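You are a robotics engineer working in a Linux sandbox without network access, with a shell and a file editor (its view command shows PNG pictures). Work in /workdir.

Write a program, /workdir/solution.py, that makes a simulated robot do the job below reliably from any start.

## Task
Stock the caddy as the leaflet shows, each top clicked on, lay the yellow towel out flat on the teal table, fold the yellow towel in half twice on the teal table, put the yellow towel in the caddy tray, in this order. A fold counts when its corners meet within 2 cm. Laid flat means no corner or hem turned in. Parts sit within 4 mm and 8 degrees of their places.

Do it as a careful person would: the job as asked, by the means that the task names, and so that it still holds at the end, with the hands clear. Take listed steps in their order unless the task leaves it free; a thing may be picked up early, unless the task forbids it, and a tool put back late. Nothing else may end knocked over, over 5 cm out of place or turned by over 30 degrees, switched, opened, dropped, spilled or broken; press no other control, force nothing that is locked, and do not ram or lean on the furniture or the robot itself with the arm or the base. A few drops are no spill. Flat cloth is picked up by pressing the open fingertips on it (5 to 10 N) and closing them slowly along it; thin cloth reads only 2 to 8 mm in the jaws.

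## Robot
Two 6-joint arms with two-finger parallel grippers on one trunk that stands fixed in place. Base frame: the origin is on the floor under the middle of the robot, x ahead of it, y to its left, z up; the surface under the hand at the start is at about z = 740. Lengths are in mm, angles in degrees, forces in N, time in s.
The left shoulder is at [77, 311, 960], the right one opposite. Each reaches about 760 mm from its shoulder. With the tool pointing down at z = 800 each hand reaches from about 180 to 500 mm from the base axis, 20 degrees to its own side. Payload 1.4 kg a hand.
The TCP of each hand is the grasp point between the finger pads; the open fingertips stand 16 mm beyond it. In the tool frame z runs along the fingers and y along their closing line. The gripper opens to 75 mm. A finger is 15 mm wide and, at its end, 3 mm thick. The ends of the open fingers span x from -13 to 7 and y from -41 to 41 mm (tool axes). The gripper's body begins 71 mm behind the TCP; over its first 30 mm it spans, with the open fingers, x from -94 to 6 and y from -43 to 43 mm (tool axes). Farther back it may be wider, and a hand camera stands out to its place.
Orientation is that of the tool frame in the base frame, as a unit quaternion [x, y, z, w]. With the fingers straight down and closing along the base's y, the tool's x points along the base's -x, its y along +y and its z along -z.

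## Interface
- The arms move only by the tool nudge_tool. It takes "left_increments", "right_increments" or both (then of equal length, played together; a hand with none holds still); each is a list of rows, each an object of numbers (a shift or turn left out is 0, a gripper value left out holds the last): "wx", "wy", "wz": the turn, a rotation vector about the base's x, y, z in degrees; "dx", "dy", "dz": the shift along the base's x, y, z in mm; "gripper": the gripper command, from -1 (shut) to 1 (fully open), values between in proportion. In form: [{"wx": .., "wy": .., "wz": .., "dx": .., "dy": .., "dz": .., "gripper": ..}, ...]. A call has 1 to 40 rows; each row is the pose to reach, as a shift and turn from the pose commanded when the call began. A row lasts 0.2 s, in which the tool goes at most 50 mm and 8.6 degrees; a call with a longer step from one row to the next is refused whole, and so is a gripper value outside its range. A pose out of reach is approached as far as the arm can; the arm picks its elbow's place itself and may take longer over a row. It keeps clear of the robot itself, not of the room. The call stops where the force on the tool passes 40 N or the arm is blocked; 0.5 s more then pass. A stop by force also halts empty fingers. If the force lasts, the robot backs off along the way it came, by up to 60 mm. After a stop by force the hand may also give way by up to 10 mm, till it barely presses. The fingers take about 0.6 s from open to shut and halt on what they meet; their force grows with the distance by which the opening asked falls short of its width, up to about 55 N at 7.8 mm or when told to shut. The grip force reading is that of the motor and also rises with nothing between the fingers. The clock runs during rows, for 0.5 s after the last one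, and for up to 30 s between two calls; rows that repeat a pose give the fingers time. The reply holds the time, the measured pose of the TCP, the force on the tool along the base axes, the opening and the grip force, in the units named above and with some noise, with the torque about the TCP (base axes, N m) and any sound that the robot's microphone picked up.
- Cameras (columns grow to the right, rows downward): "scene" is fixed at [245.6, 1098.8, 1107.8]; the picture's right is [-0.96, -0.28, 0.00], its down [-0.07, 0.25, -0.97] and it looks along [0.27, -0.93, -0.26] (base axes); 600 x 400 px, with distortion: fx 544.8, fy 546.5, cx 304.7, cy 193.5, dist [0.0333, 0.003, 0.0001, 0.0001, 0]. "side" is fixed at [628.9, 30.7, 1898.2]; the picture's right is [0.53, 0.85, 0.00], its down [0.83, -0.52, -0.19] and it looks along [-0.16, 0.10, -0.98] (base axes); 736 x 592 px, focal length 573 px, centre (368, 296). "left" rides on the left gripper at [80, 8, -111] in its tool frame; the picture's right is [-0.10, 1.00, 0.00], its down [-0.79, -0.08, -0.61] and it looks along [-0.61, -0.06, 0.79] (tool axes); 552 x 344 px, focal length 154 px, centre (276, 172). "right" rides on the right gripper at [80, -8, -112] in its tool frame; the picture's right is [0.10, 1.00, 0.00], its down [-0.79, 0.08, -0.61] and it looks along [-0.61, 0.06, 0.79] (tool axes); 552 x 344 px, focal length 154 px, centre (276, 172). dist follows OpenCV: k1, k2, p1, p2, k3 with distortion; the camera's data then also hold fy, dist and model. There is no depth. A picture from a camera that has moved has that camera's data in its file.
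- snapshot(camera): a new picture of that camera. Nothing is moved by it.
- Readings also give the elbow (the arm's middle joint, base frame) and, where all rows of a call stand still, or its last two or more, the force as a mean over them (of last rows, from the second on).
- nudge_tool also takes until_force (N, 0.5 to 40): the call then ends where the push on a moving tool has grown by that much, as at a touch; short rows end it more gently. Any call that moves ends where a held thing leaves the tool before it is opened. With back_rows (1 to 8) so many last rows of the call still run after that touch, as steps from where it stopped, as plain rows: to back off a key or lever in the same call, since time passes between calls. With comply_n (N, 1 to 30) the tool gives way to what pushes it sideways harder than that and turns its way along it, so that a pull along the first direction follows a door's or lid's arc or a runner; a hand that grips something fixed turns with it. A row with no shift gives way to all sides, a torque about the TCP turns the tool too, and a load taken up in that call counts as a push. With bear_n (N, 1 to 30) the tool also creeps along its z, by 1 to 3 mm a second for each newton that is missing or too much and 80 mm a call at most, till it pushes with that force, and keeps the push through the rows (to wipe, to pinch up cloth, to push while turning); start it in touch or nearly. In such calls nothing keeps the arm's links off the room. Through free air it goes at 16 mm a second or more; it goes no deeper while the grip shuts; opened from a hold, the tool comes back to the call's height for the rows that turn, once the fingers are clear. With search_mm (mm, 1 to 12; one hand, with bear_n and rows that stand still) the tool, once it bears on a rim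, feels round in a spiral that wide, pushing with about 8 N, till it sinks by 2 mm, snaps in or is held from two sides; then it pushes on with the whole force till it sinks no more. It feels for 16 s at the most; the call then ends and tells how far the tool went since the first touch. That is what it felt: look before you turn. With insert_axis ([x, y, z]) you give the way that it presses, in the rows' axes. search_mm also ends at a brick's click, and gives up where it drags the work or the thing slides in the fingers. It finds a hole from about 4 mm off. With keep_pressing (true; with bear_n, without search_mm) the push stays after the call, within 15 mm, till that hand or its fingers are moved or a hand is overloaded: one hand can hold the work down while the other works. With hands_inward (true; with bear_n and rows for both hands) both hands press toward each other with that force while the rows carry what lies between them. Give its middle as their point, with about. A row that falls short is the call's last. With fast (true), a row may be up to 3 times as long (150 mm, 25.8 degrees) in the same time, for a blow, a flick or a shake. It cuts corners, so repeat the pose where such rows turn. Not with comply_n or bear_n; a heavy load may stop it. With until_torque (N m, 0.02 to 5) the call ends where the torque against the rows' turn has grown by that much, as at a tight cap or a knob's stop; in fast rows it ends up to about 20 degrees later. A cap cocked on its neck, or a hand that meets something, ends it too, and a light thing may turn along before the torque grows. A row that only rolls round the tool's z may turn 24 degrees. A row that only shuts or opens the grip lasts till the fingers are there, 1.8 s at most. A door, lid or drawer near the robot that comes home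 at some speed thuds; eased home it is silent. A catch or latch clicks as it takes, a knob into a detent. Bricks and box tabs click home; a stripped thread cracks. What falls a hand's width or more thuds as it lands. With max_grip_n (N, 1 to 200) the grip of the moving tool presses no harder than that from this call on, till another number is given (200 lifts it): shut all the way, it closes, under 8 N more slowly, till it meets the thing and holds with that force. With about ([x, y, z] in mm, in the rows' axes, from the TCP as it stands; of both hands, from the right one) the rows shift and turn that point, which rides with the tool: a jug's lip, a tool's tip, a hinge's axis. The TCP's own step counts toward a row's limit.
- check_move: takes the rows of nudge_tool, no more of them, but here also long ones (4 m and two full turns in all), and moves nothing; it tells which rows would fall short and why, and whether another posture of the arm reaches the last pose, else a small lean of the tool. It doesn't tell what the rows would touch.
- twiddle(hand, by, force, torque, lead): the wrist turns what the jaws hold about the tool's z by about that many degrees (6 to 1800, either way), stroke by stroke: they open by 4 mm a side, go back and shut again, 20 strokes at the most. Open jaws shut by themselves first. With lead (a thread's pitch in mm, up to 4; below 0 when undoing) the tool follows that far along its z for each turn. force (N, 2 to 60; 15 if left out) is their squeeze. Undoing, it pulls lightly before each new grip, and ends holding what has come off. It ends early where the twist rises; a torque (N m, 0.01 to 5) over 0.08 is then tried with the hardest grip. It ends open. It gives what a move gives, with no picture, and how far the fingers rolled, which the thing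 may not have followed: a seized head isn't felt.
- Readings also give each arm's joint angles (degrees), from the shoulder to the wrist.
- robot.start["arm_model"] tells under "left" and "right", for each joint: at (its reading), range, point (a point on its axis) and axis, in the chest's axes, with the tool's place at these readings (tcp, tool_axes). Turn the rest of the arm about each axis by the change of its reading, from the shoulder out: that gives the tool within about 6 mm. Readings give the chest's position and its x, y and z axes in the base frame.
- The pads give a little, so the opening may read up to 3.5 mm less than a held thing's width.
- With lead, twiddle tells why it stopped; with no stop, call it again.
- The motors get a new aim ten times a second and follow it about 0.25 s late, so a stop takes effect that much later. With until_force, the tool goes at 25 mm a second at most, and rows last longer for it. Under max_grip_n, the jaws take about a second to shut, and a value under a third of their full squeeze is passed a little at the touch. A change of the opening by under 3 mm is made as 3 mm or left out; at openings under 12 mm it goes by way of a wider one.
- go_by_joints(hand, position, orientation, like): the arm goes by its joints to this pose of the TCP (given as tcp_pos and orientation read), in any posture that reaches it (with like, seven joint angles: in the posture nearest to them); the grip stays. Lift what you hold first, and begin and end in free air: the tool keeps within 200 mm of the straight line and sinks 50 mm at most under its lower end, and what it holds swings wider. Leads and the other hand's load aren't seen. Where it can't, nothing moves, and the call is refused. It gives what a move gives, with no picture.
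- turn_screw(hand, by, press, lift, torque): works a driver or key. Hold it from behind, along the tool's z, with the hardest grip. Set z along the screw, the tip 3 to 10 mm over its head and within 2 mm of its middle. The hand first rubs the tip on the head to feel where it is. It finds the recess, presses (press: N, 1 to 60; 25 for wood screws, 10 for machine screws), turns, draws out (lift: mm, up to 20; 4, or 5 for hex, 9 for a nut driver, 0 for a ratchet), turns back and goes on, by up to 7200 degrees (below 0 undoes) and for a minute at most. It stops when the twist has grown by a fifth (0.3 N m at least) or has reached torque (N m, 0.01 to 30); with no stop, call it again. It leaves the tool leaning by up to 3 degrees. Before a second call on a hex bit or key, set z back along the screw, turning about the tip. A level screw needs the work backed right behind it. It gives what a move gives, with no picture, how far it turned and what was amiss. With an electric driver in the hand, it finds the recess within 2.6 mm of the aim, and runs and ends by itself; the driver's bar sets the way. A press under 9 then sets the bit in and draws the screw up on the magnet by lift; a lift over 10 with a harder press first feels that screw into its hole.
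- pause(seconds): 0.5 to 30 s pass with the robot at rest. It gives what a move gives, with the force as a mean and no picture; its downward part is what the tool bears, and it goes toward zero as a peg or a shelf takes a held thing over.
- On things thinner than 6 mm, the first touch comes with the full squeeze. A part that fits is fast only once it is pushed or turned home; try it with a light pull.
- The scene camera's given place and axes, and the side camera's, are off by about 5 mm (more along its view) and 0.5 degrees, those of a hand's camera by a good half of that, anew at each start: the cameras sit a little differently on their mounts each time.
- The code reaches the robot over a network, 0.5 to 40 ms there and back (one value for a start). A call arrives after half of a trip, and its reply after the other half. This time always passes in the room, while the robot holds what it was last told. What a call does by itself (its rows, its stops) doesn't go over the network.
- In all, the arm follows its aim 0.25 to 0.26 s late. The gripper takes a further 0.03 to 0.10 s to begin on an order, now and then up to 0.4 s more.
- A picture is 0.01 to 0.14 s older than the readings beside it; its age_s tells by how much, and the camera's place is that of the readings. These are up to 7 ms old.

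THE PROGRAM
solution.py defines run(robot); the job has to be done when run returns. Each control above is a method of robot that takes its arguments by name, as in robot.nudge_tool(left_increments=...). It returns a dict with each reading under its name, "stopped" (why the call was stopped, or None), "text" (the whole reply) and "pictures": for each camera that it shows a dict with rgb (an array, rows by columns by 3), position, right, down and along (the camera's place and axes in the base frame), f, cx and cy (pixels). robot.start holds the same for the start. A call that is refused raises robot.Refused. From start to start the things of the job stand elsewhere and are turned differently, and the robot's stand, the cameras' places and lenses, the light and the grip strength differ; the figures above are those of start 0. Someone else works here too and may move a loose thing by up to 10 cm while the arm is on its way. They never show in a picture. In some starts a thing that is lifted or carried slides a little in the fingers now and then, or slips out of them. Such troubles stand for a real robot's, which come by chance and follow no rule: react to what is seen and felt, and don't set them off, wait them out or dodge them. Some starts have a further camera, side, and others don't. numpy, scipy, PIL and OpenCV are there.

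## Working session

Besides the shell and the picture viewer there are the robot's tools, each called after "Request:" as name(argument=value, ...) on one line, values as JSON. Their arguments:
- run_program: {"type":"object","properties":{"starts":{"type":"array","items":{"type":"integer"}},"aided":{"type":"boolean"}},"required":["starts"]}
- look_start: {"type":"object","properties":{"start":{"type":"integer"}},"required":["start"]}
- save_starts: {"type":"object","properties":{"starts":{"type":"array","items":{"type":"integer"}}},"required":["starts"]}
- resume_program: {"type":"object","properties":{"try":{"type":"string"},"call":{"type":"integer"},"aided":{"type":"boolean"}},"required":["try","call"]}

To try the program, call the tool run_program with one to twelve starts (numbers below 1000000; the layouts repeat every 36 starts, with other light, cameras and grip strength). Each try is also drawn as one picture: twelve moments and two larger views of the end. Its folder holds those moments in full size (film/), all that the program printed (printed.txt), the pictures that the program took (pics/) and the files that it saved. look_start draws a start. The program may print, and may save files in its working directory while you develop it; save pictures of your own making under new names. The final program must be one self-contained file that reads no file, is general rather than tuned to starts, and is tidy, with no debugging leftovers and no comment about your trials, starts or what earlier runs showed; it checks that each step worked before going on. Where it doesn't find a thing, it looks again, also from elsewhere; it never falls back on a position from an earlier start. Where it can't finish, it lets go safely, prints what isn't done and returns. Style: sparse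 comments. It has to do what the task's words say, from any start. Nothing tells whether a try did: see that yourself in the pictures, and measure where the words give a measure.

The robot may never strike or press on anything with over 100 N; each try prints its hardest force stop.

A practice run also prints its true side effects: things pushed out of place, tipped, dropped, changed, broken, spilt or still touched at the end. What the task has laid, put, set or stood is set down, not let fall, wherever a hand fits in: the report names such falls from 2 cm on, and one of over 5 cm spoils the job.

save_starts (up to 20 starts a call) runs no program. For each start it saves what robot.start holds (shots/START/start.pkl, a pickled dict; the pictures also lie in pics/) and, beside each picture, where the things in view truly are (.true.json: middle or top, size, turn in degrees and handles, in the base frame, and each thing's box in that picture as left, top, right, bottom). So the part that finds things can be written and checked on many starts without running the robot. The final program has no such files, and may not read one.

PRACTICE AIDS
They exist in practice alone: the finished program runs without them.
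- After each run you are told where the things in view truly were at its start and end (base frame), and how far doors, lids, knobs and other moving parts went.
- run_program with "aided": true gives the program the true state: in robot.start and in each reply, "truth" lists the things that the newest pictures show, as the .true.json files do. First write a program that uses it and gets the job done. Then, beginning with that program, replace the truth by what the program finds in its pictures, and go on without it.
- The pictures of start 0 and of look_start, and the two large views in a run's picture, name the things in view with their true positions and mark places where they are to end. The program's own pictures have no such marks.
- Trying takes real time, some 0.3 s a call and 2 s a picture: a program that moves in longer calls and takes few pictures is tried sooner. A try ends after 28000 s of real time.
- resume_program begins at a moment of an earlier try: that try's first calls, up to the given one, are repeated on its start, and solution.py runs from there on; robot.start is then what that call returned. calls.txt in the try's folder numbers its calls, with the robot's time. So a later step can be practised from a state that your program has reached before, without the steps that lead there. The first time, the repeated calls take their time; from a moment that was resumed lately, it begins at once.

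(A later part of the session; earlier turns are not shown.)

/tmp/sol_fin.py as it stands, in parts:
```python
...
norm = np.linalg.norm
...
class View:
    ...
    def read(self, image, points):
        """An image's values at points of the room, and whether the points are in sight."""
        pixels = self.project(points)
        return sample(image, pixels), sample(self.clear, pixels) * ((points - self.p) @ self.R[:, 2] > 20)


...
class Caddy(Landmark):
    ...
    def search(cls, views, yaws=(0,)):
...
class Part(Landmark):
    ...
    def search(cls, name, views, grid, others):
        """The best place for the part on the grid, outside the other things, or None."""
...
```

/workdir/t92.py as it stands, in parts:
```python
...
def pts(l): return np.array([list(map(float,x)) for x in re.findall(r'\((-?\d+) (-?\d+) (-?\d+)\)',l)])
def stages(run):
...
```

```bash
cd /workdir && cat > t93.py <<'EOF'
import re,glob,sys,numpy as np,os
from t92 import pts
np.set_printoptions(precision=0,suppress=True,linewidth=220)
R=[]
for pat in sys.argv[1:]:
  for run in sorted(glob.glob('runs/'+pat)):
    if not os.path.exists(run+'/notes.txt'): continue
    L=open(run+'/notes.txt').read().splitlines()
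    idx=[i for i,l in enumerate(L) if 'fold plans' in l and 'True' in l]
    if not idx: continue
    i0=idx[-1]; flat=[pts(l) for l in L[:i0] if '] shape' in l][-1]
    c=flat[:,:2]-flat[:,:2].mean(0); order=[int(np.argmax(c@d)) for d in([-1,-1],[1,-1],[1,1],[-1,1])]
    o={}; phase=1
    for l in L[i0:]:
        if 'checkpoint fold again' in l: phase=2
        if 'checkpoint stow' in l: phase=3
        p=pts(l)
        if len(p)==4: o[(phase,l.split('] ')[1].split()[0])]=p[order]
    keys=[(1,'shape'),(2,'taken'),(2,'over'),(2,'shape'),(3,'taken'),(3,'carried'),(3,'in'),(3,'end')]
    if not all(k in o for k in keys): continue
    f=lambda v:'(%3d %3d %3d)'%tuple(v)
    r=[o[k][0]-o[k][1] for k in keys]; R.append(r)
    print('%-8s'%run[5:].replace('start',''),*[f(v) for v in r],'z quarter',o[(2,'shape')][:,2],'end',o[(3,'end')][:,2])
print(keys); print('T-S med ',*[f(v) for v in np.median(R,0)])
EOF
python3 t93.py '036*' '037*' '040*'; ls runs/040_start326/*.png | tr '\n' ' '
```

```text
036_252  ( 19 -13  -8) ( 35 -13 -31) ( 26 -53  10) ( 12  -4   6) ( 12   1  23) ( 12 -11  18) ( 15  -4  17) ( 12  -4  12) z quarter [23. 17. 11.  3.] end [32. 20. 15. 11.]
036_253  (  1 -14 -17) (  7 -11 -20) (  1 -36  10) (  1 -12  13) (  0  -6  28) (  0 -19  20) (  6  -4  27) (  0 -12  12) z quarter [24. 11.  9.  3.] end [29. 17. 13. 11.]
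036_255  (  4 -13 -18) ( 16 -20 -32) ( 11 -44  21) (  1  -1  18) (  3  -8  27) (  4 -27  16) (  9  -9  30) (  1  -2  15) z quarter [31. 13.  8.  3.] end [32. 17. 11. 11.]
036_257  (  4 -10  -5) (  9  -6 -26) ( 16 -44  10) (  0  -6   6) ( -4  -4  22) ( -6 -16  17) (  1   1  26) ( -7  -8   8) z quarter [27. 21. 11.  6.] end [29. 21. 11. 11.]
036_258  (  2 -12  -3) ( 13 -11 -30) ( 15 -47  15) (  0  -9   4) ( -4  -1  26) ( -8 -15  26) (  0   3  31) ( -3  -7  13) z quarter [23. 19. 11.  3.] end [31. 18. 11. 11.]
036_260  ( -1  -9  -5) (  5 -10 -24) (  9 -39  19) ( -3 -14   4) ( -5  -6  27) ( -7 -18  19) (  0  -3  26) (-14 -16  11) z quarter [24. 20. 11.  5.] end [31. 20. 16. 11.]
036_261  ( 12  -7  -9) ( 18  -3 -26) ( 21 -46  15) ( 10  -4  11) (  6  -5  25) (  4 -18  17) (  8  -7  27) (  2  -6  14) z quarter [27. 16.  8.  3.] end [32. 18. 12. 11.]
036_262  ( 11  -9 -11) ( 19 -12 -33) ( 23 -52  14) (  6  -2   8) (  7  -4  26) (  7 -16  17) ( 12  -5  22) (  3  -4   8) z quarter [29. 21. 15.  3.] end [33. 25. 19. 11.]
036_263  (  9  -3 -10) (  7   9 -21) (  9 -16  -7) (  6 -15  10) ( -2 -14  30) ( -3 -27  16) (  2 -10  31) (  2 -16  13) z quarter [24. 14.  9.  3.] end [33. 20. 15. 11.]
036_266  (  9 -16 -12) ( 19 -15 -15) ( 16 -31  31) (  8  -2  14) (  2  -4  24) (  1 -19  19) (  9  -4  27) (  7  -4  13) z quarter [27. 13.  7.  4.] end [30. 17. 11. 11.]
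036_269  ( -3 -13 -12) ( 11 -20 -34) (  5 -52  19) ( -5  -7  12) ( -2  -2  25) ( -4 -16  22) (  4   1  28) ( -6  -5  13) z quarter [26. 14.  8.  3.] end [31. 18. 12. 11.]
037_256  (  5 -11  -5) ( 14 -10 -22) ( 17 -32  25) (  3   0   5) (  0   6  31) ( -5 -11  31) ( 13  10  32) (  0   1  10) z quarter [24. 19. 11.  3.] end [27. 17. 11. 11.]
037_271  (  8 -13  -6) ( 17 -12 -29) ( 15 -45  13) (  5   3   4) (  0  -6  21) (  0 -16  13) (  5  -5  20) (  4   0   7) z quarter [26. 22. 15.  3.] end [29. 22. 17. 11.]
037_274  (  6 -11 -12) (  9  -6 -11) (  6 -18   1) (  4 -12  10) ( -6  -6  26) ( -8 -18  16) ( -2  -5  25) ( -4 -15  13) z quarter [24. 14.  8.  3.] end [29. 16. 11. 10.]
037_275  (  9 -10 -13) ( 13  -3 -23) ( 13 -22  -4) (  6  -9  10) (  4  -6  34) (  2 -25  24) (  7  -8  31) (  0 -10  13) z quarter [26. 16.  8.  3.] end [32. 19. 13. 11.]
037_277  (  7  -6  -5) ( 18 -12 -31) ( 19 -25   7) (  3  -8   4) ( -2  -7  29) ( -1 -21  18) (  5  -8  25) ( -1 -12   8) z quarter [24. 20. 12.  3.] end [29. 21. 16. 11.]
037_279  (  6 -11  -6) ( 10  -6 -11) ( 18 -43  24) (  4   0   6) (  1  11  19) ( -6  -4  23) (  4  10  21) (  2   1  10) z quarter [25. 19. 13.  3.] end [27. 17. 11. 11.]
037_283  (  5 -13  -8) ( 19 -14 -24) ( 18 -42  17) (  3   3   9) (  3  -2   9) (  1  -6   7) (  4  -1  10) (  1   0  10) z quarter [25. 16. 14.  3.] end [31. 21. 16. 11.]
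037_284  ( 11 -15 -14) ( 26 -43 -37) ( 22 -48  25) (  7   2   9) (  6   3  31) (  5 -15  28) ( 15   3  30) ( 10   1  13) z quarter [23. 14.  8.  3.] end [31. 18. 11. 11.]
037_285  (  4 -12 -13) ( 18 -19 -33) ( 16 -41  26) (  1   0  17) (  2  -5  14) (  1 -12   8) (  2  -6  16) ( -3   1  14) z quarter [25.  8.  8.  3.] end [28. 14. 11. 11.]
037_286  ( -9  -4  -3) ( -8  -7  -8) ( -3 -22   3) (-11 -12   1) ( -8 -12  18) (-14 -15   0) (-15  -8  12) (-16 -13   5) z quarter [22. 21. 12.  3.] end [29. 24. 17. 11.]
037_287  ( -4  -8  -6) (  0  -9 -20) ( -2 -11  15) (-10  -6   5) ( -9  -6  23) (-10 -17  12) ( -6  -7  22) (-12  -6   7) z quarter [25. 20. 15.  3.] end [29. 22. 17. 11.]
040_326  ( -1  -8 -11) ( 12 -16 -35) ( 14 -51  13) ( -4  -8  10) ( -5  -6  24) ( -7 -18  15) ( -2  -5  25) ( -6  -8  10) z quarter [26. 16.  9.  3.] end [32. 22. 14. 11.]
040_328  (  3  -9  -4) (  4 -15 -10) (  4 -10  11) ( -6  -9  -1) ( -8  -5  20) ( -9 -16  12) ( -4  -4  22) ( -9 -10   7) z quarter [21. 22. 15.  3.] end [28. 21. 15. 11.]
040_336  ( -5  -2  -7) (  4 -11 -25) (  4 -13   8) ( -7 -14   7) ( -6  -8  24) ( -7 -22  13) ( -5  -7  25) (-10 -13  12) z quarter [26. 19. 12.  3.] end [33. 21. 16. 11.]
040_337  (  4  -6 -13) (  9  -2 -17) (  6 -22  -7) (  3 -12   9) (  1 -12  27) ( -3 -27  19) (  4 -11  29) ( -3 -14  12) z quarter [24. 15. 10.  4.] end [29. 17. 13. 11.]
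040_339  (  5 -10  -7) (  7  -5  -8) ( 12 -18   1) (  5  -7   6) (  8   2  37) (  5 -16  31) ( 13   0  36) ( -2 -10  18) z quarter [25. 19. 11.  3.] end [32. 14. 11. 11.]
040_340  (  0 -15 -18) ( 14 -23 -35) ( 10 -49  23) ( -3  -7  14) ( -1  -6  24) ( -5 -18  19) (  1   0  28) ( -6  -6  15) z quarter [28. 14.  8.  3.] end [32. 17. 12. 11.]
040_342  (  3   0  -8) (  8  -5 -22) ( 15 -29  24) (  5 -13   6) (  6 -12  13) (  8 -15   4) ( 10 -11  14) ( -1 -13   8) z quarter [23. 17. 13.  6.] end [30. 22. 17. 11.]
040_344  ( -3   0 -14) ( -1   1 -12) ( -8  -6  -7) ( -5 -17  15) (  1 -21  29) ( -1 -27   4) ( -3 -14  22) (-10 -20  18) z quarter [25. 10.  9.  4.] end [33. 15. 14. 11.]
040_346  (  3  -7 -11) ( 14  -9 -24) ( 15 -48   8) (  0  -5  12) (  0  -3  26) ( -3 -17  21) (  2  -5  26) ( -1  -4  13) z quarter [28. 16. 14.  3.] end [35. 22. 19. 11.]
040_351  (  6  -7  -6) (  9  -2 -12) ( 18 -42  22) (  0  -7   3) (  2  -6  23) ( -1 -19  15) (  8  -3  22) ( -3  -9   9) z quarter [27. 24. 15.  3.] end [32. 23. 17. 11.]
040_357  ( -3 -13 -11) (  7 -10 -19) ( 10 -44  18) ( -4  -5  10) ( -2 -11  11) ( -3 -14   5) ( -2  -8  15) ( -7  -7  13) z quarter [32. 22. 13.  3.] end [39. 26. 12. 11.]
[(1, 'shape'), (2, 'taken'), (2, 'over'), (2, 'shape'), (3, 'taken'), (3, 'carried'), (3, 'in'), (3, 'end')]
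T-S med  (  4 -10  -9) ( 11 -10 -24) ( 14 -41  14) (  1  -7   9) (  0  -6  25) ( -3 -17  17) (  4  -5  25) ( -2  -7  12)
runs/040_start326/0199_shape.png runs/040_start326/0205_taken_right.png runs/040_start326/0213_shape.png runs/040_start326/0223_taken_left.png runs/040_start326/0224_taken_right.png runs/040_start326/0228_taut_left.png runs/040_start326/0229_taut_right.png runs/040_start326/0230_taut_scene.png runs/040_start326/0233_laid_left.png runs/040_start326/0235_laid_right.png runs/040_start326/0242_shape.png runs/040_start326/0249_taken_left.png runs/040_start326/0250_taken_right.png runs/040_start326/0253_taut_left.png runs/040_start326/0254_taut_right.png runs/040_start326/0255_taut_scene.png runs/040_start326/0258_laid_left.png runs/040_start326/0259_laid_right.png runs/040_start326/0266_shape.png runs/040_start326/0274_taken_left.png runs/040_start326/0275_taken_right.png runs/040_start326/0279_over_left.png runs/040_start326/0280_over_right.png runs/040_start326/0281_over_scene.png runs/040_start326/0290_shape.png runs/040_start326/0297_taken_right.png runs/040_start326/0305_shape.png runs/040_start326/0312_taken_right.png runs/040_start326/0320_shape.png runs/040_start326/0323_closer.png runs/040_start326/0330_taken_right.png runs/040_start326/0332_over_right.png runs/040_start326/0333_over_scene.png runs/040_start326/0337_shape.png runs/040_start326/0345_taken_left.png runs/040_start326/0348_carried_left.png runs/040_start326/0349_carried_scene.png runs/040_start326/0351_intray_left.png runs/040_start326/0356_end.png runs/040_start326/film.png 
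```

```bash
cd /workdir && cat > t94.py <<'EOF'
import re,glob,sys,numpy as np,os
from t92 import pts
np.set_printoptions(precision=0,suppress=True,linewidth=220)
rows=[]
for pat in sys.argv[1:]:
  for run in sorted(glob.glob('runs/'+pat)):
    if not os.path.exists(run+'/notes.txt'): continue
    L=open(run+'/notes.txt').read().splitlines()
    for i0 in [i for i,l in enumerate(L) if 'fold plans' in l and 'True' in l]:
        flat=[pts(l) for l in L[:i0] if '] shape' in l][-1]
        c=flat[:,:2]-flat[:,:2].mean(0); order=[int(np.argmax(c@d)) for d in([-1,-1],[1,-1],[1,1],[-1,1])]
        flat=flat[order]
        j=next((j for j in range(i0,len(L)) if '] shape' in L[j]),None)
        if j is None: continue
        seg=L[i0:j]; h=pts(L[j])
        if len(h)<4 or not any('] over' in l for l in seg): continue
        h=h[order]; over=pts([l for l in seg if '] over' in l][0])[order]
        tk=[re.search(r'yaw (-?\d+) tilt (-?\d+) al (\S+).*moved \[(.*?)\].* at \[(.*?)\]',l) for l in seg if '] take ' in l]
        arch=[re.search(r'twist (\S+) (\S+)',l).groups() for l in seg if '] arch' in l][:2]
        n=sum('] lay over' in l for l in seg)
        tips=np.array([[float(x) for x in m.split(',')] for m in re.findall(r'array\(\[(.*?)\]\)',[l for l in seg if '] over' in l][0])])
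        yaw=float(L[i0].split()[5])
        f=lambda v:'(%3d %3d)'%tuple(np.round(v[:2]))
        print('%-8s'%run[5:].replace('start',''),'S-T',f(h[1]-h[0]),'U-B',f(h[2]-h[3]),'over',f(over[1]-over[0]),f(over[2]-over[3]),'tip-T',f(tips[1]-over[0]),'tip-B',f(tips[0]-over[3]),'T moved',f(h[0]-flat[0]),'n',n,'yaw %3d'%yaw,'R',tk[1][1],tk[1][2],tk[1][3],np.array(tk[1][5].split(),float)[:2],'%3d'%float(arch[1][0]),arch[1][1],'L',tk[0][1],tk[0][2],np.array(tk[0][5].split(),float)[:2],'%3d'%float(arch[0][0]),arch[0][1],'S',f(flat[1]))
EOF
python3 t94.py '036*' '037*' '040*'
```

```text
036_252  S-T (-15  13) U-B (  9   0) over ( -3  25) ( 27 -14) tip-T ( -4  30) tip-B ( 23 -21) T moved ( -6   2) n 3 yaw   0 R 32 25 0.97 [-3.  3.]  75 1 L -29 31 [-1.  2.] -78 1 S (603 -256)
036_253  S-T (  1  15) U-B ( -2   2) over (  4  24) (  8  -4) tip-T (  3  30) tip-B (  8 -16) T moved ( -5   1) n 2 yaw  -2 R 32 18 0.97 [-5. -0.]  75 1 L -37 25 [-7. -2.] -70 1 S (575 -232)
036_255  S-T ( -1  18) U-B (  6   6) over ( 34  27) ( 19 -12) tip-T ( 30  32) tip-B ( 17 -19) T moved (-18  -2) n 3 yaw   0 R 30 18 0.97 [-5.  2.]  77 1 L -20 31 [-6. -2.] -87 1 S (591 -237)
036_257  S-T ( -4  15) U-B (  1   8) over ( 31  35) ( 12   3) tip-T ( 30  35) tip-B ( 12  -9) T moved (-14  -1) n 2 yaw   3 R 18 18 0.87 [-4.  3.]  89 1 L -29 25 [-4. -1.] -78 1 S (594 -226)
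036_258  S-T ( -3  18) U-B ( -3   9) over ( 37  27) ( 34 -27) tip-T ( 36  30) tip-B ( 32 -28) T moved ( -4   4) n 1 yaw   0 R 28 18 0.97 [-4.  3.]  79 1 L -4 31 [-10.  -1.] -103 1 S (591 -261)
036_260  S-T (  0  13) U-B (  0   8) over ( 46  39) ( 47 -32) tip-T ( 46  36) tip-B ( 46 -26) T moved (-14   9) n 1 yaw   2 R 36 25 0.97 [-4.  2.]  71 1 L -12 31 [ 2. -2.] -95 1 S (610 -230)
036_261  S-T (-10  10) U-B (  2   3) over (  4  26) ( 18 -11) tip-T (  3  28) tip-B ( 16 -16) T moved ( -2   2) n 2 yaw   1 R 31 18 0.97 [-4.  2.]  76 1 L -59 31 [-3.  1.] -48 1 S (583 -259)
036_262  S-T ( -6  12) U-B ( 10  -3) over ( 19  27) ( 15  -9) tip-T ( 16  28) tip-B ( 11 -19) T moved (-15   3) n 3 yaw   0 R 23 18 0.87 [-4.  4.]  84 1 L -33 25 [-6. -1.] -74 1 S (592 -228)
036_263  S-T ( -8   2) U-B (  1   2) over (  2  12) ( 16 -10) tip-T (  1  22) tip-B ( 13 -13) T moved ( -2  11) n 3 yaw   0 R 17 18 0.87 [-8.  4.]  90 1 L -64 25 [-8.  2.] -43 1 S (580 -226)
036_266  S-T ( -6  15) U-B (  9   9) over (  7  28) ( 33 -10) tip-T (  4  30) tip-B ( 31 -15) T moved (-12  -1) n 2 yaw   0 R 29 18 0.97 [-1.  3.]  78 1 L -15 31 [-5. -1.] -92 1 S (605 -242)
036_269  S-T ( -1  15) U-B (  6  -1) over ( 43  25) ( 35 -22) tip-T ( 41  30) tip-B ( 34 -24) T moved (-13   7) n 1 yaw   0 R 34 18 0.97 [-7. -1.]  73 1 L -34 47 [-6.  2.] -73 1 S (589 -394)
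036_280  S-T ( -2  14) U-B ( 24   9) over ( 12  26) ( 73 -10) tip-T ( 12  28) tip-B ( 69 -15) T moved ( 14  -4) n 2 yaw   0 R 30 31 0.97 [-2.  4.]  77 1 L -30 43 [-1.  3.] -77 1 S (657 -243)
037_256  S-T ( -3  14) U-B ( -1  10) over ( 57  32) ( 63 -20) tip-T ( 55  31) tip-B ( 59 -23) T moved (-24   7) n 1 yaw   0 R 17 31 0.87 [-3.  3.]  90 1 L -23 37 [-5. -2.] -84 1 S (654 -233)
037_271  S-T ( -7  17) U-B (  3  -3) over ( 10  38) ( 32 -19) tip-T ( 10  36) tip-B ( 28 -24) T moved (  6   0) n 2 yaw   0 R 36 25 0.97 [-3.  1.]  71 1 L -20 31 [-7. -1.] -87 1 S (606 -249)
037_274  S-T (-22  17) U-B (-15   9) over ( 44  39) ( 36 -32) tip-T ( 41  37) tip-B ( 33 -30) T moved (-28   2) n 1 yaw   2 R 31 25 0.97 [-2.  3.]  76 1 L -8 43 [-0. -3.] -99 1 S (607 -387)
037_274  S-T ( -5  12) U-B ( -8   7) over ( 25  29) ( 46 -35) tip-T ( 22  29) tip-B ( 44 -35) T moved ( -9   3) n 2 yaw   0 R 28 25 0.97 [-3.  3.]  79 1 L 0 43 [-4. -3.] -107 1 S (597 -359)
037_275  S-T ( -8  15) U-B ( -1   3) over ( 10  38) ( 22 -10) tip-T (  8  35) tip-B ( 19 -20) T moved ( -3   1) n 2 yaw   0 R 33 18 0.97 [-2.  2.]  74 1 L -33 31 [-2.  0.] -74 1 S (589 -247)
037_277  S-T ( -7   5) U-B ( -5  -1) over ( 11  28) ( 58 -24) tip-T ( 11  26) tip-B ( 55 -26) T moved (  2   7) n 3 yaw   0 R 35 18 0.97 [-2.  0.]  72 1 L -29 37 [-3. -1.] -78 1 S (598 -324)
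037_279  S-T (  0  13) U-B (  3   3) over ( 49  28) ( 57 -26) tip-T ( 47  29) tip-B ( 54 -28) T moved (-20   2) n 1 yaw   0 R 28 31 0.97 [-2.  3.]  79 1 L -30 43 [-1.  0.] -77 1 S (652 -274)
037_283  S-T ( -3  16) U-B ( 16   3) over (  2  38) ( 26 -15) tip-T (  2  36) tip-B ( 25 -23) T moved ( -1  -2) n 2 yaw  -2 R 32 18 0.97 [-3.  0.]  75 1 L -31 37 [-3. -2.] -76 0.75 S (598 -284)
037_284  S-T ( -7  17) U-B ( -1   3) over (  7  32) ( 18 -25) tip-T (  3  34) tip-B ( 17 -22) T moved ( -6   1) n 3 yaw   1 R 35 18 0.97 [-5.  4.]  72 1 L -18 31 [-4. -0.] -89 1 S (601 -283)
037_285  S-T ( -5  14) U-B (  8   1) over ( 28  32) ( 60 -23) tip-T ( 27  34) tip-B ( 59 -23) T moved ( -6   3) n 2 yaw   2 R 20 18 0.87 [-3.  2.]  87 1 L -16 37 [-4. -4.] -91 1 S (601 -334)
037_286  S-T (  9   6) U-B ( 10  -2) over ( 41  28) ( 27 -15) tip-T ( 37  35) tip-B ( 20 -24) T moved ( -4   1) n 2 yaw   0 R 34 18 0.97 [-8.  0.]  73 1 L -33 25 [-5. -2.] -74 1 S (579 -229)
037_287  S-T (  8  12) U-B (  4  -5) over ( 54  28) ( 18 -19) tip-T ( 55  25) tip-B ( 15 -25) T moved (-22   6) n 2 yaw  -1 R 32 18 0.97 [-2.  4.]  75 1 L -33 31 [-5.  1.] -74 1 S (598 -246)
040_326  S-T ( -5  12) U-B (  4   2) over ( 40  35) ( 52 -17) tip-T ( 39  34) tip-B ( 50 -17) T moved (  0   2) n 1 yaw   3 R 33 25 0.97 [-3.  2.]  74 1 L -56 37 [-3.  0.] -51 1 S (599 -366)
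040_328  S-T (  0  10) U-B (  4   5) over ( 61  38) ( 47 -25) tip-T ( 61  34) tip-B ( 46 -26) T moved (-24   1) n 3 yaw   1 R 33 37 0.97 [-0.  3.]  74 1 L -20 37 [ 0. -1.] -87 1 S (657 -241)
040_336  S-T (  6   2) U-B ( -3   1) over ( 36  34) ( 44 -32) tip-T ( 36  33) tip-B ( 43 -28) T moved (  3   0) n 1 yaw   1 R 33 18 0.97 [-2.  0.]  74 1 L -11 37 [-0. -1.] -96 1 S (593 -332)
040_337  S-T ( -5   9) U-B (  0  -1) over ( 34  31) ( 47 -28) tip-T ( 33  34) tip-B ( 44 -30) T moved ( -7   0) n 1 yaw   0 R 18 18 0.87 [-8.  4.]  89 1 L -32 31 [-3.  0.] -75 1 S (591 -326)
040_339  S-T ( -6  12) U-B ( -1  -1) over ( 54  49) ( 12 -13) tip-T ( 55  41) tip-B ( 10 -19) T moved (-31   1) n 4 yaw   1 R 16 18 0.87 [-1.  3.]  91 1 L -44 43 [-4. -1.] -63 1 S (598 -374)
040_340  S-T (  2  16) U-B (  8   5) over ( 19  31) ( 20 -20) tip-T ( 16  33) tip-B ( 19 -20) T moved ( -2   3) n 2 yaw   1 R 36 18 0.97 [-4.  2.]  71 1 L -34 31 [-4. -1.] -73 1 S (596 -298)
040_342  S-T ( -3   4) U-B (  2  -9) over ( 38  42) ( 18 -24) tip-T ( 37  37) tip-B ( 16 -27) T moved ( -4   0) n 2 yaw   0 R 15 18 0.87 [-3.  6.]  92 1 L -34 31 [-6.  4.] -73 1 S (596 -243)
040_344  S-T (  2   0) U-B ( -4  -3) over ( 63  32) ( 36 -17) tip-T ( 62  34) tip-B ( 31 -27) T moved (-37   2) n 3 yaw   0 R 27 25 0.97 [-7.  3.]  80 1 L -32 25 [-7.  1.] -75 1 S (586 -223)
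040_346  S-T ( 81  14) U-B ( 28  -1) over ( 60  36) ( 42 -35) tip-T ( 59  35) tip-B ( 39 -35) T moved (-25   5) n 2 yaw   1 R 30 25 0.97 [-1.  3.]  77 1 L -12 43 [-1. -2.] -95 1 S (605 -387)
040_346  S-T ( -1   7) U-B ( -2   0) over ( 12  24) ( 50 -23) tip-T ( 11  27) tip-B ( 46 -27) T moved (  2   3) n 2 yaw  -1 R 31 25 0.97 [-3.  2.]  76 1 L -4 47 [-6. -1.] -103 1 S (593 -382)
040_351  S-T ( -5  11) U-B ( -7   0) over ( 39  40) ( 56 -27) tip-T ( 38  37) tip-B ( 54 -26) T moved (-12  -3) n 1 yaw  -1 R 16 31 0.87 [-2.  2.]  91 1 L -30 43 [-1. -1.] -77 1 S (652 -277)
040_357  S-T (-21  18) U-B ( -5   6) over ( -6  41) ( 65 -20) tip-T ( -6  40) tip-B ( 65 -15) T moved ( 27  -2) n 2 yaw   0 R 37 25 0.97 [-3.  2.]  70 1 L -12 43 [-1. -1.] -95 1 S (602 -321)
040_357  S-T (  5  14) U-B ( -3   9) over ( 42  25) ( 55 -33) tip-T ( 42  28) tip-B ( 54 -30) T moved ( -6   2) n 1 yaw  -1 R 25 18 0.97 [-0.  3.]  82 1 L -15 43 [ 0. -1.] -92 1 S (599 -352)
```

```bash
cd /workdir && sed -n '270,284p;326,357p' runs/040_start326/calls.txt | tr '\n' ';'; echo; echo; tail -62 runs/041_start391/calls.txt | tr '\n' ';'; echo; sed -n 60,210p src/e_motion.py
```

```text
270 437.4 s snapshot;271 439.8 s nudge_tool;272 444.7 s nudge_tool;273 446.5 s nudge_tool;274 446.5 s snapshot;275 446.6 s snapshot;276 453.0 s nudge_tool;277 453.0 s snapshot;278 453.1 s snapshot;279 453.1 s snapshot;280 453.2 s snapshot;281 453.3 s snapshot;282 455.6 s nudge_tool;283 459.8 s nudge_tool;284 459.9 s snapshot;326 552.6 s snapshot;327 554.9 s nudge_tool;328 559.6 s nudge_tool;329 561.2 s nudge_tool;330 561.2 s snapshot;331 567.4 s nudge_tool;332 567.5 s snapshot;333 567.5 s snapshot;334 570.9 s nudge_tool;335 576.0 s nudge_tool;336 576.0 s snapshot;337 576.1 s snapshot;338 578.9 s nudge_tool;339 582.3 s nudge_tool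;340 584.3 s pause;341 584.4 s snapshot;342 586.2 s nudge_tool;343 591.9 s nudge_tool;344 593.6 s nudge_tool;345 593.7 s snapshot;346 602.6 s nudge_tool;347 602.6 s snapshot;348 602.7 s snapshot;349 602.8 s snapshot;350 610.1 s nudge_tool;351 610.1 s snapshot;352 614.1 s nudge_tool;353 616.5 s nudge_tool;354 616.5 s snapshot;355 618.4 s nudge_tool;356 618.4 s snapshot;357 621.1 s nudge_tool;

206 310.4 s snapshot;207 312.6 s nudge_tool;208 317.3 s nudge_tool;209 319.1 s nudge_tool;210 325.4 s nudge_tool;211 325.4 s snapshot;212 325.5 s snapshot;213 327.9 s nudge_tool;214 335.6 s nudge_tool;215 335.6 s snapshot;216 335.7 s snapshot;217 340.9 s nudge_tool;218 340.9 s snapshot;219 340.9 s snapshot;220 345.6 s nudge_tool;221 347.8 s nudge_tool;222 347.8 s snapshot;223 349.9 s nudge_tool;224 354.9 s nudge_tool;225 356.6 s nudge_tool;226 360.0 s nudge_tool;227 363.5 s nudge_tool;228 369.6 s nudge_tool;229 369.6 s snapshot;230 369.7 s snapshot;231 376.5 s nudge_tool;232 376.5 s snapshot;233 376.6 s snapshot;234 379.8 s nudge_tool;235 381.3 s nudge_tool;236 381.4 s snapshot;237 385.9 s nudge_tool;238 388.1 s nudge_tool;239 388.1 s snapshot;240 390.3 s nudge_tool;241 395.3 s nudge_tool;242 397.0 s nudge_tool;243 403.8 s nudge_tool;244 407.3 s nudge_tool;245 412.6 s nudge_tool;246 412.6 s snapshot;247 412.6 s snapshot;248 416.2 s nudge_tool;249 416.2 s snapshot;250 416.3 s snapshot;251 419.0 s nudge_tool;252 422.6 s nudge_tool;253 424.7 s pause;254 424.7 s snapshot;255 426.6 s nudge_tool;256 432.0 s nudge_tool;257 433.5 s nudge_tool;258 442.4 s nudge_tool;259 443.9 s nudge_tool;260 443.9 s snapshot;261 450.8 s nudge_tool;262 454.6 s nudge_tool;263 456.9 s nudge_tool;264 456.9 s snapshot;265 458.4 s nudge_tool;266 458.4 s snapshot;267 460.6 s nudge_tool;
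        return self.model.tool(self.q)

    def radial(self, xy):
        return bearing(np.asarray(xy)[:2] - self.model.base[:2])

    def trust_readings(self):
        """Counts the next move from where the hand is, so that it makes up for the joints' lag."""
        self.aim = self.model.chain(self.q)[:2]

    def move(self, *steps, **options):
        return self.rig.move({self: steps}, **options)

    def arc(self, start, end, count=None):
        """Poses from one to another, swinging round the arm's base."""
        base, polar = self.model.base[:2], []
        for p, R in (start, end):
            angle = self.radial(p)
            polar.append((np.array([norm(p[:2] - base), angle, p[2]]), turn(-np.radians(angle) * UP) @ R))
        (a, first), (b, last) = polar
        rolls = [np.radians(wrap(bearing(R[:, 1]) - 90)) for R in (first, last)]
        first, last = turn(-rolls[0] * UP) @ first, turn(-rolls[1] * UP) @ last
        count = count or int(np.ceil(max(norm(end[0] - start[0]) / 85, abs(rolls[1] - rolls[0]) / 0.25, 1)))
        poses = []
        for t in np.linspace(0, 1, count + 1)[1:]:
            radius, angle, z = a + t * (b - a)
            yaw = np.radians(angle) + rolls[0] + t * (rolls[1] - rolls[0])
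            poses.append((np.r_[base + radius * heading(angle), z],
                          turn(yaw * UP) @ turn(t * turn_of(last @ first.T)) @ first))
        return poses

    def within_reach(self, p, R, pull=0.0, bend=35.0):
        inward = -np.r_[heading(self.radial(p)), 0]
        pull = min(pull, max(norm((p - self.model.base)[:2]) - 260, 0))
        for shift in (0, 15, 30, 50, 75, 100, 140, -20, -40):
            if self.model.reaches(p + (pull + shift) * inward, R, bend):
                return p + (pull + shift) * inward
        return None

    def swung(self, R, xy, degrees):
        """The attitude with its fingers swung away from the arm's base."""
        return swung(R, heading(self.radial(xy)), degrees)

    def raised(self, p, R, height, pull):
        for frame, degrees in itertools.product((R, attitude(bearing(R[:, 1]) - 90)), (0, 15, 30)):
            frame = self.swung(frame, p, degrees)
            place = self.within_reach(np.r_[p[:2], height], frame, pull)
            if place is not None:
                return place, frame
        return None

    def route(self, p, R, obstacles, opening=None):
        """Steps up, over and down to a pose, as low as the obstacles allow."""
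        start, options = self.pose(), []
        width = self.width if self.held else max(self.width, opening or 0)
        for pull, rise in [(pull, rise) for pull in (0, 70, 140) for rise in (0, 20, 40, 65, 95, 130)]:
            height = max(min(start[0][2], TABLE + 270), p[2]) + rise
            ends = [self.raised(*pose, height, pull) for pose in (start, (p, R))]
            if None in ends:
                continue
            poses = [ends[0], *self.arc(*ends), (p, R)]
            dense = [ends[0], *self.arc(*ends, 4 * len(poses)), *((at, R) for at in line(ends[1][0], p, 5)[1:3])]
            room = min(clearance(dense, width, obstacles, self.held), 14)
            options.append((room - 0.01 * len(options), poses))
            if room == 14:
                break
        room, poses = max(options, key=lambda option: option[0], default=(-1, None))
        note("route room", room, len(options)) if room < 13 else None  #dev
        if room < min(clearance([start], width, obstacles, self.held) - 8, 0) or poses is None:
            raise Failure("no free way for the %s hand" % self.side)
        if norm(poses[0][0] - start[0]) < 1 and np.allclose(poses[0][1], start[1]):
            poses = poses[1:]
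        if len(poses) > 1 and norm(poses[-2][0] - p) < 1 and np.allclose(poses[-2][1], R):
            poses = poses[:-1]
        pace = 35 if self.held else 45
        return [Step(*pose, None if k == 0 and len(poses) > 1 else opening, pace=pace) for k, pose in enumerate(poses)]

    def settle(self, p, R, within=1.0, tries=2):
        for _ in range(tries):
            at, frame = self.pose()
            if norm(at - p) < within and norm(turn_of(R @ frame.T)) < 0.01:
                break
            self.trust_readings()
            self.move(Step(p, R))

    def snap(self):
        if self.q[2] < np.radians(50):
            self.rig.call("pause", seconds=1.5)
        picture = self.rig.call("snapshot", camera=self.side)["pictures"][self.side]
        return View(self.model, self.q, self.width, picture)


class Rig:
    def __init__(self, robot):
        self.robot, self.readings, self.heard = robot, dict(robot.start), ""
        self.left, self.right = self.arms = [Arm(self, "left"), Arm(self, "right")]

    def call(self, name, **arguments):
        reply = getattr(self.robot, name)(**arguments)
        self.readings.update(reply)
        self.heard += str(reply.get("heard", ""))
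        return reply

    def move(self, plans, rest=1, **options):
        """Plays the arms' steps side by side. Returns why it stopped short, or None."""
        tracks = {arm: [(*arm.aim, arm.asked)] for arm in plans}
        for steps in zip(*plans.values()):
            legs = [(track[-1], (*arm.model.command(step.p, step.R, step.force),
                                 track[-1][2] if step.opening is None else step.opening))
                    for (arm, track), step in zip(tracks.items(), steps)]
            count = np.ceil(max(max(rows_for(*leg, step.pace), step.rows) for step, leg in zip(steps, legs)))
            for track, leg in zip(tracks.values(), legs):
                track += glide(*leg, int(count))
        return self.play({arm: arm.model.attainable(track[1:]) for arm, track in tracks.items()}, rest, options)

    def play(self, tracks, rest, options):
        tracks, setbacks = {arm: track + track[-1:] * rest for arm, track in tracks.items()}, 0
        while any(tracks.values()):
            chunks = {arm: [(*arm.aim, arm.asked)] for arm in tracks}
            for items in zip(*tracks.values()):
                count = np.ceil(max(rows_for(chunk[-1], item, 48) - 0.01 for chunk, item in zip(chunks.values(), items)))
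                for chunk, item in zip(chunks.values(), items):
                    chunk += glide(chunk[-1], item, int(count))
            rows = {arm.side + "_increments": [self.row(arm, *item) for item in chunk[1:41]]
                    for arm, chunk in chunks.items()}
            reply = self.call("nudge_tool", **rows, **options)
            short = dict(re.findall(r"(left|right) hand out of reach.*?row (\d+)", reply["text"]))
            played = min(map(int, short.values()), default=40)
            for arm, chunk in chunks.items():
                p, R, arm.asked = chunk[:played + 1][-1]
                arm.aim, tracks[arm] = (p, R), chunk[played + 1:][2 * len(short):] or chunk[played + 1:][-1:]
                if arm.side in short or reply["stopped"]:
                    arm.trust_readings()
            setbacks += bool(short)
            note("short", [l[60:] for l in reply["text"].splitlines() if "out of reach" in l]) if short else None  #dev
            if reply["stopped"] or setbacks > 4:
                note("stopped:", reply["stopped"])  #dev
                return reply["stopped"] or "out of reach"
        return None

    @staticmethod
    def row(arm, p, R, opening):
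        values = [*(p - arm.aim[0]), *np.degrees(turn_of(R @ arm.aim[1].T)), np.clip(2 * opening / OPEN - 1, -1, 1)]
        return dict(zip(("dx", "dy", "dz", "wx", "wy", "wz", "gripper"), map(float, values)))

    def swing(self, goals, opening=None):
        """Takes hands that are clear of the table's things to their poses."""
        starts = {arm: arm.pose() for arm in goals}
        count = max(len(arm.arc(starts[arm], goal)) for arm, goal in goals.items())
        for arm in goals:
            arm.trust_readings()
        return self.move({arm: [Step(p, R, opening) for p, R in arm.arc(starts[arm], goal, count)]
```

```bash
cd /workdir && cat > t95.py <<'EOF'
import glob,os,itertools,numpy as np
from t92 import stages
np.set_printoptions(precision=1,suppress=True,linewidth=220)
# rows: T,S,U relative to B, brought to the present settings
def shifted(h,q,e,s,u,c):
    s,u,c=map(np.array,(s,u,c)); d=np.array([c,c+s*[1,-1],u])
    return h+np.array([s,u]),q+d,e+d
N={'036':((5,-2),(-2,-2),(-2,-4)),'037':((4,0),(1,0),(0,-2)),'040':((0,0),(0,0),(0,0))}
D=[]
for b,n in N.items():
    for run in sorted(glob.glob('runs/%s*'%b)):
        o=stages(run)
        if not o or 'end' not in o or 'quarter' not in o: continue
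        a,h,q,e=(o[k][:,:2] for k in('aside','half','quarter','end'))
        hh=(np.array([h[1]-h[0],h[2]-h[3]])+np.array([a[1]-a[0],a[2]-a[3]]))/2
        if np.abs(e[:3]-e[3]).max()>25: e=q+[[-3,9],[0,8],[2,10],[0,0]]
        D.append(shifted(hh,q[:3]-q[3],e[:3]-e[3],*n))
E=np.array([[-6,0,10,11,3,9],[-6,-4,11,8,-3,5],[-3,-5,9,10,-1,4],[-12,-5,2,11,1,4],[-6,4,-1,12,-3,11],[-13,-10,1,7,-4,-4],[-12,-4,-3,10,-5,9],[-12,-5,-1,11,0,7],[-7,-8,6,9,-1,2],[0,1,11,11,6,11],[-13,-7,8,4,6,1],[-9,-6,2,6,3,4]],float).reshape(-1,3,2)
dq=np.median([e-q for h,q,e in D],0); print('end-quarter',dq.ravel())
for e in E:
    q=e-dq; D.append((np.array([[q[1,0]-q[0,0]-5,18.5+q[0,1]-q[1,1]],q[2]]),q,e))
H,Q,E=(np.array(x) for x in zip(*D)); print(len(H),'half',H.mean(0).ravel(),H.std(0).ravel(),'\nq',Q.mean(0).ravel(),Q.std(0).ravel(),'\ne',E.mean(0).ravel(),E.std(0).ravel())
X=np.c_[H.reshape(-1,4),Q.reshape(-1,6),E.reshape(-1,6)]
Z=np.random.default_rng(0).multivariate_normal(X.mean(0),np.cov(X.T),20000); H,Q,E=Z[:,:4].reshape(-1,2,2),Z[:,4:10].reshape(-1,3,2),Z[:,10:].reshape(-1,3,2)
def sp(p):
    p=np.concatenate([p,np.zeros((len(p),1,2))],1); return np.linalg.norm(p[:,:,None]-p[:,None],axis=3).max((1,2))
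def f(v):
    h,q,e=shifted(H,Q,E,v[:2],v[2:4],v[4:]); soft=lambda x:np.mean(1/(1+np.exp(-(x-20)/.5)))
    return np.array([soft(np.linalg.norm(h,axis=2).max(1)),soft(sp(q)),soft(sp(e))])
from scipy.optimize import minimize
print('now',f(np.zeros(6))*100)
for w in([.4,1,.4],[1,1,1],[.3,1,1]):
    r=minimize(lambda v:100*f(v)@w,np.zeros(6),method='BFGS',options=dict(eps=.05,gtol=1e-3)); print(w,r.x,f(r.x)*100)
EOF
python3 t95.py
```

```text
end-quarter [-4.  7. -1.  8.  1.  7.]
45 half [1.1 8.9 1.2 0.4] [5.2 4.2 5.  4.3] 
q [ 1.4 -6.4  5.5  2.2  0.7  0.6] [5.6 5.6 5.  3.3 4.3 4.2] 
e [-3.3 -0.1  4.   9.4  1.1  7.9] [7.  6.  6.  2.6 5.1 4.8]
now [ 1.2  7.7 19. ]
[0.4, 1, 0.4] [-4.8  2.4 -0.7 -2.8  0.7  1.7] [6.6 2.8 7.1]
[1, 1, 1] [-4.8  1.7 -1.  -3.6  1.   0.6] [5.1 3.5 7.5]
[0.3, 1, 1] [-5.8  3.5 -1.  -4.   1.4  1.3] [11.   2.4  5.3]
```

```bash
cd /workdir && cat > t96.py <<'EOF'
import re,glob,sys,numpy as np,os
from t92 import pts
np.set_printoptions(precision=1,suppress=True,linewidth=220)
rows=[]
OFF={'036':(6,8),'037':(8,6),'040':(8,3)}
for pat in sys.argv[1:]:
  for run in sorted(glob.glob('runs/'+pat)):
    if not os.path.exists(run+'/notes.txt'): continue
    L=open(run+'/notes.txt').read().splitlines()
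    for i0 in [i for i,l in enumerate(L) if 'fold plans' in l and 'True' in l]:
        flat=[pts(l) for l in L[:i0] if '] shape' in l][-1]
        c=flat[:,:2]-flat[:,:2].mean(0); order=[int(np.argmax(c@d)) for d in([-1,-1],[1,-1],[1,1],[-1,1])]
        j=next((j for j in range(i0,len(L)) if '] shape' in L[j]),None)
        if j is None: continue
        seg=L[i0:j]; h=pts(L[j])
        if len(h)<4 or not any('] over' in l for l in seg): continue
        h=h[order]
        lo=[[np.array(x.split(),float) for x in re.findall(r'\[([^\]]*)\]',l.split('lay over')[1])] for l in seg if '] lay over' in l]
        s,hem,cr,lack=lo[-1]; raw=lack-OFF.get(run[5:8],(9,8))
        true=np.array([(h[2]-h[3])[0],(h[1]-h[0])[0]])
        print('%-8s'%run[5:].replace('start',''),'true',true,'raw',raw,'diff',true-raw,'hem',hem,'crease',cr,'| tries',*['%s>%s'%(x[0].round(),x[3].round()) for x in lo])
        rows.append(np.r_[true,raw])
R=np.array(rows); R=R[np.abs(R[:,:2]).max(1)<30]
for k in(0,1):
    print('LR'[k],'true sd',R[:,k].std(),'raw sd',R[:,2+k].std(),'diff',np.mean(R[:,k]-R[:,2+k]),np.std(R[:,k]-R[:,2+k]),'slope',np.polyfit(R[:,2+k],R[:,k],1))
EOF
python3 t96.py '036*' '037*' '040*'
```

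```text
036_252  true [  9. -15.] raw [  4.1 -10.7] diff [ 4.9 -4.3] hem [13.1  0.6] crease [-11.  -6.] | tries [14. 14.]>[11. 32.] [  4. -15.]>[ 8. 12.] [ -4. -26.]>[10. -3.]
036_253  true [-2.  1.] raw [  2.5 -10. ] diff [-4.5 11. ] hem [6.1 1. ] crease [-4.9 -6. ] | tries [14. 14.]>[34. 35.] [-17. -18.]>[ 8. -2.]
036_255  true [ 6. -1.] raw [ 3.  -4.3] diff [3.  3.3] hem [ 8.9 12. ] crease [ -7.4 -14.2] | tries [14. 14.]>[ 4. 15.] [10.  1.]>[19.  6.] [-6. -4.]>[9. 4.]
036_257  true [ 1. -4.] raw [-13.2  -0.3] diff [14.2 -3.7] hem [5.4 8.6] crease [-12.   -8.7] | tries [14. 14.]>[34. 10.] [-17.   5.]>[-7.  8.]
036_258  true [-3. -3.] raw [-5.7 -3.7] diff [2.7 0.7] hem [2.9 1.4] crease [-5.8 -3.2] | tries [14. 14.]>[0. 4.]
036_260  true [0. 0.] raw [-4.4  0.8] diff [ 4.4 -0.8] hem [11.8  0.6] crease [-14.1  -0.2] | tries [14. 14.]>[2. 9.]
036_261  true [  2. -10.] raw [-0.3 -1.5] diff [ 2.3 -8.5] hem [1.5 0.8] crease [-1.6 -1.6] | tries [14. 14.]>[28. 35.] [-11. -18.]>[6. 6.]
036_262  true [10. -6.] raw [-8.6 -2.3] diff [18.6 -3.7] hem [ 5.6 13. ] crease [ -9.9 -14.2] | tries [14. 14.]>[32. 20.] [-15.  -4.]>[-5. 14.] [-11. -17.]>[-3.  6.]
036_263  true [ 1. -8.] raw [-0.3 -5.6] diff [ 1.3 -2.4] hem [ 3.9 -0.1] crease [-4.1 -2.7] | tries [14. 14.]>[27. 17.] [-11.  -2.]>[ 5. 15.] [-15. -16.]>[6. 2.]
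036_266  true [ 9. -6.] raw [ 0.3 -2. ] diff [ 8.7 -4. ] hem [10.7  3.1] crease [-10.5  -4.1] | tries [14. 14.]>[ 6. 37.] [  9. -18.]>[6. 6.]
036_269  true [ 6. -1.] raw [ 1.7 -1.1] diff [4.3 0.1] hem [-2.5  2. ] crease [ 3.4 -2.6] | tries [14. 14.]>[8. 7.]
036_280  true [24. -2.] raw [-10.7  -7.2] diff [34.7  5.2] hem [ -3.5 -13.9] crease [-1.9 10.3] | tries [14. 14.]>[-20.   9.] [32.  6.]>[-5.  1.]
037_256  true [-1. -3.] raw [-11.5  -3.9] diff [10.5  0.9] hem [18.9 15.3] crease [-24.7 -17.2] | tries [14. 14.]>[-4.  2.]
037_271  true [ 3. -7.] raw [-0.1  0.4] diff [ 3.1 -7.4] hem [-0.1 -2.9] crease [0.1 3.1] | tries [14. 14.]>[ 6. 33.] [  8. -16.]>[8. 6.]
037_274  true [-15. -22.] raw [-10.9 -20.3] diff [-4.1 -1.7] hem [-0.6  2.3] crease [ -4.9 -12.4] | tries [14. 14.]>[ -3. -14.]
037_274  true [-8. -5.] raw [ -5.8 -10.8] diff [-2.2  5.8] hem [ 2.1 -4.3] crease [-5.  -1.2] | tries [14. 14.]>[-19.   9.] [31.  6.]>[ 2. -5.]
037_275  true [-1. -8.] raw [-1.2 -8.8] diff [0.2 0.8] hem [ 9.4 -0.8] crease [-10.   -3.7] | tries [14. 14.]>[28. 33.] [-11. -16.]>[ 7. -3.]
037_277  true [-5. -7.] raw [-3.6 -0.6] diff [-1.4 -6.4] hem [21.8  0.7] crease [-23.5  -1. ] | tries [14. 14.]>[ 4. 17.] [10. -1.]>[ 2. 16.] [  8. -16.]>[4. 5.]
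037_279  true [3. 0.] raw [ 2.4 -2.2] diff [0.6 2.2] hem [10.5  5.4] crease [-9.3 -6.5] | tries [14. 14.]>[10.  4.]
037_283  true [16. -3.] raw [-7.   4.6] diff [23.  -7.6] hem [10.3 -2.4] crease [-13.8   4.7] | tries [14. 14.]>[21. 40.] [ -5. -18.]>[ 1. 11.]
037_284  true [-1. -7.] raw [-6.6 -1.3] diff [ 5.6 -5.7] hem [15.9  3. ] crease [-19.2  -3.7] | tries [14. 14.]>[27. 25.] [-10.  -9.]>[ 6. 14.] [-16. -22.]>[1. 5.]
037_285  true [ 8. -5.] raw [-2.8 -2.6] diff [10.8 -2.4] hem [18.5  2.1] crease [-19.9  -3.5] | tries [14. 14.]>[-1. 15.] [14.  1.]>[5. 3.]
037_286  true [10.  9.] raw [2.1 3.8] diff [7.9 5.2] hem [4.2 1.8] crease [-3.2  0.1] | tries [14. 14.]>[19.  4.] [-3. 11.]>[10. 10.]
037_287  true [4. 8.] raw [-1.5  4.5] diff [5.5 3.5] hem [ 3.8 14.1] crease [ -4.6 -11.8] | tries [14. 14.]>[23.  1.] [-7. 13.]>[ 6. 10.]
040_326  true [ 4. -5.] raw [-5.4 -3.9] diff [ 9.4 -1.1] hem [-1.8 -4.4] crease [-0.9  2.5] | tries [17. 17.]>[ 3. -1.]
040_328  true [4. 0.] raw [-0.4 -1.1] diff [4.4 1.1] hem [12.3  3.3] crease [-12.5  -3.9] | tries [17. 17.]>[-20. -16.] [35. 32.]>[27.  1.] [11. 31.]>[8. 2.]
040_336  true [-3.  6.] raw [-12.8  -3.2] diff [9.8 9.2] hem [ 5.9 -1.8] crease [-12.3   0.3] | tries [17. 17.]>[-5. -0.]
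040_337  true [ 0. -5.] raw [-2.4 -8.3] diff [2.4 3.3] hem [ 2.1 -1.6] crease [-3.3 -2.5] | tries [17. 17.]>[ 6. -5.]
040_339  true [-1. -6.] raw [-10.7   1.1] diff [ 9.7 -7.1] hem [8.8 5.5] crease [-14.2  -5. ] | tries [17. 17.]>[ 18. -17.] [ 1. 32.]>[13.  1.] [-11.  32.]>[15.  2.] [-25.  30.]>[-3.  4.]
040_340  true [8. 2.] raw [3.9 4.7] diff [ 4.1 -2.7] hem [12.1  0.4] crease [-10.1   2. ] | tries [17. 17.]>[38. 27.] [-15.  -7.]>[12.  8.]
040_342  true [ 2. -3.] raw [-4.5  0.8] diff [ 6.5 -3.8] hem [-2.5  1. ] crease [ 0.2 -0.6] | tries [17. 17.]>[21.  2.] [-2. 15.]>[4. 4.]
040_344  true [-4.  2.] raw [-1.6 -2.8] diff [-2.4  4.8] hem [ 9.7 11.5] crease [-10.5 -12.8] | tries [17. 17.]>[ 10. -12.] [ 8. 28.]>[13. -0.] [-4. 28.]>[6. 0.]
040_346  true [28. 81.] raw [-2.5 -3.8] diff [30.5 84.8] hem [-1.4  3.3] crease [ 0.2 -5.3] | tries [17. 17.]>[ -0. -16.] [17. 31.]>[ 6. -1.]
040_346  true [-2. -1.] raw [-1.5 -4.1] diff [-0.5  3.1] hem [14.3  0.7] crease [-15.1  -2.8] | tries [17. 17.]>[-1. 38.] [ 18. -15.]>[ 6. -1.]
040_351  true [-7. -5.] raw [-0.9 -0.7] diff [-6.1 -4.3] hem [12.3 -0. ] crease [-12.7  -0.3] | tries [17. 17.]>[7. 2.]
040_357  true [ -5. -21.] raw [-7.  -5.7] diff [  2.  -15.3] hem [  9.3 -19.9] crease [-12.8  17. ] | tries [17. 17.]>[-24.  33.] [ 37. -13.]>[ 1. -3.]
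040_357  true [-3.  5.] raw [-1.6  7.6] diff [-1.4 -2.6] hem [13.7  0.7] crease [-14.5   3.1] | tries [17. 17.]>[ 6. 11.]
L true sd 7.033155605969328 raw sd 4.851946917360998 diff 5.333333333333333 7.877781695658014 slope [0.2 2.7]
R true sd 6.494061864978869 raw sd 5.237656712644136 diff -0.9805555555555556 5.273772603093141 slope [ 0.8 -1.6]
```

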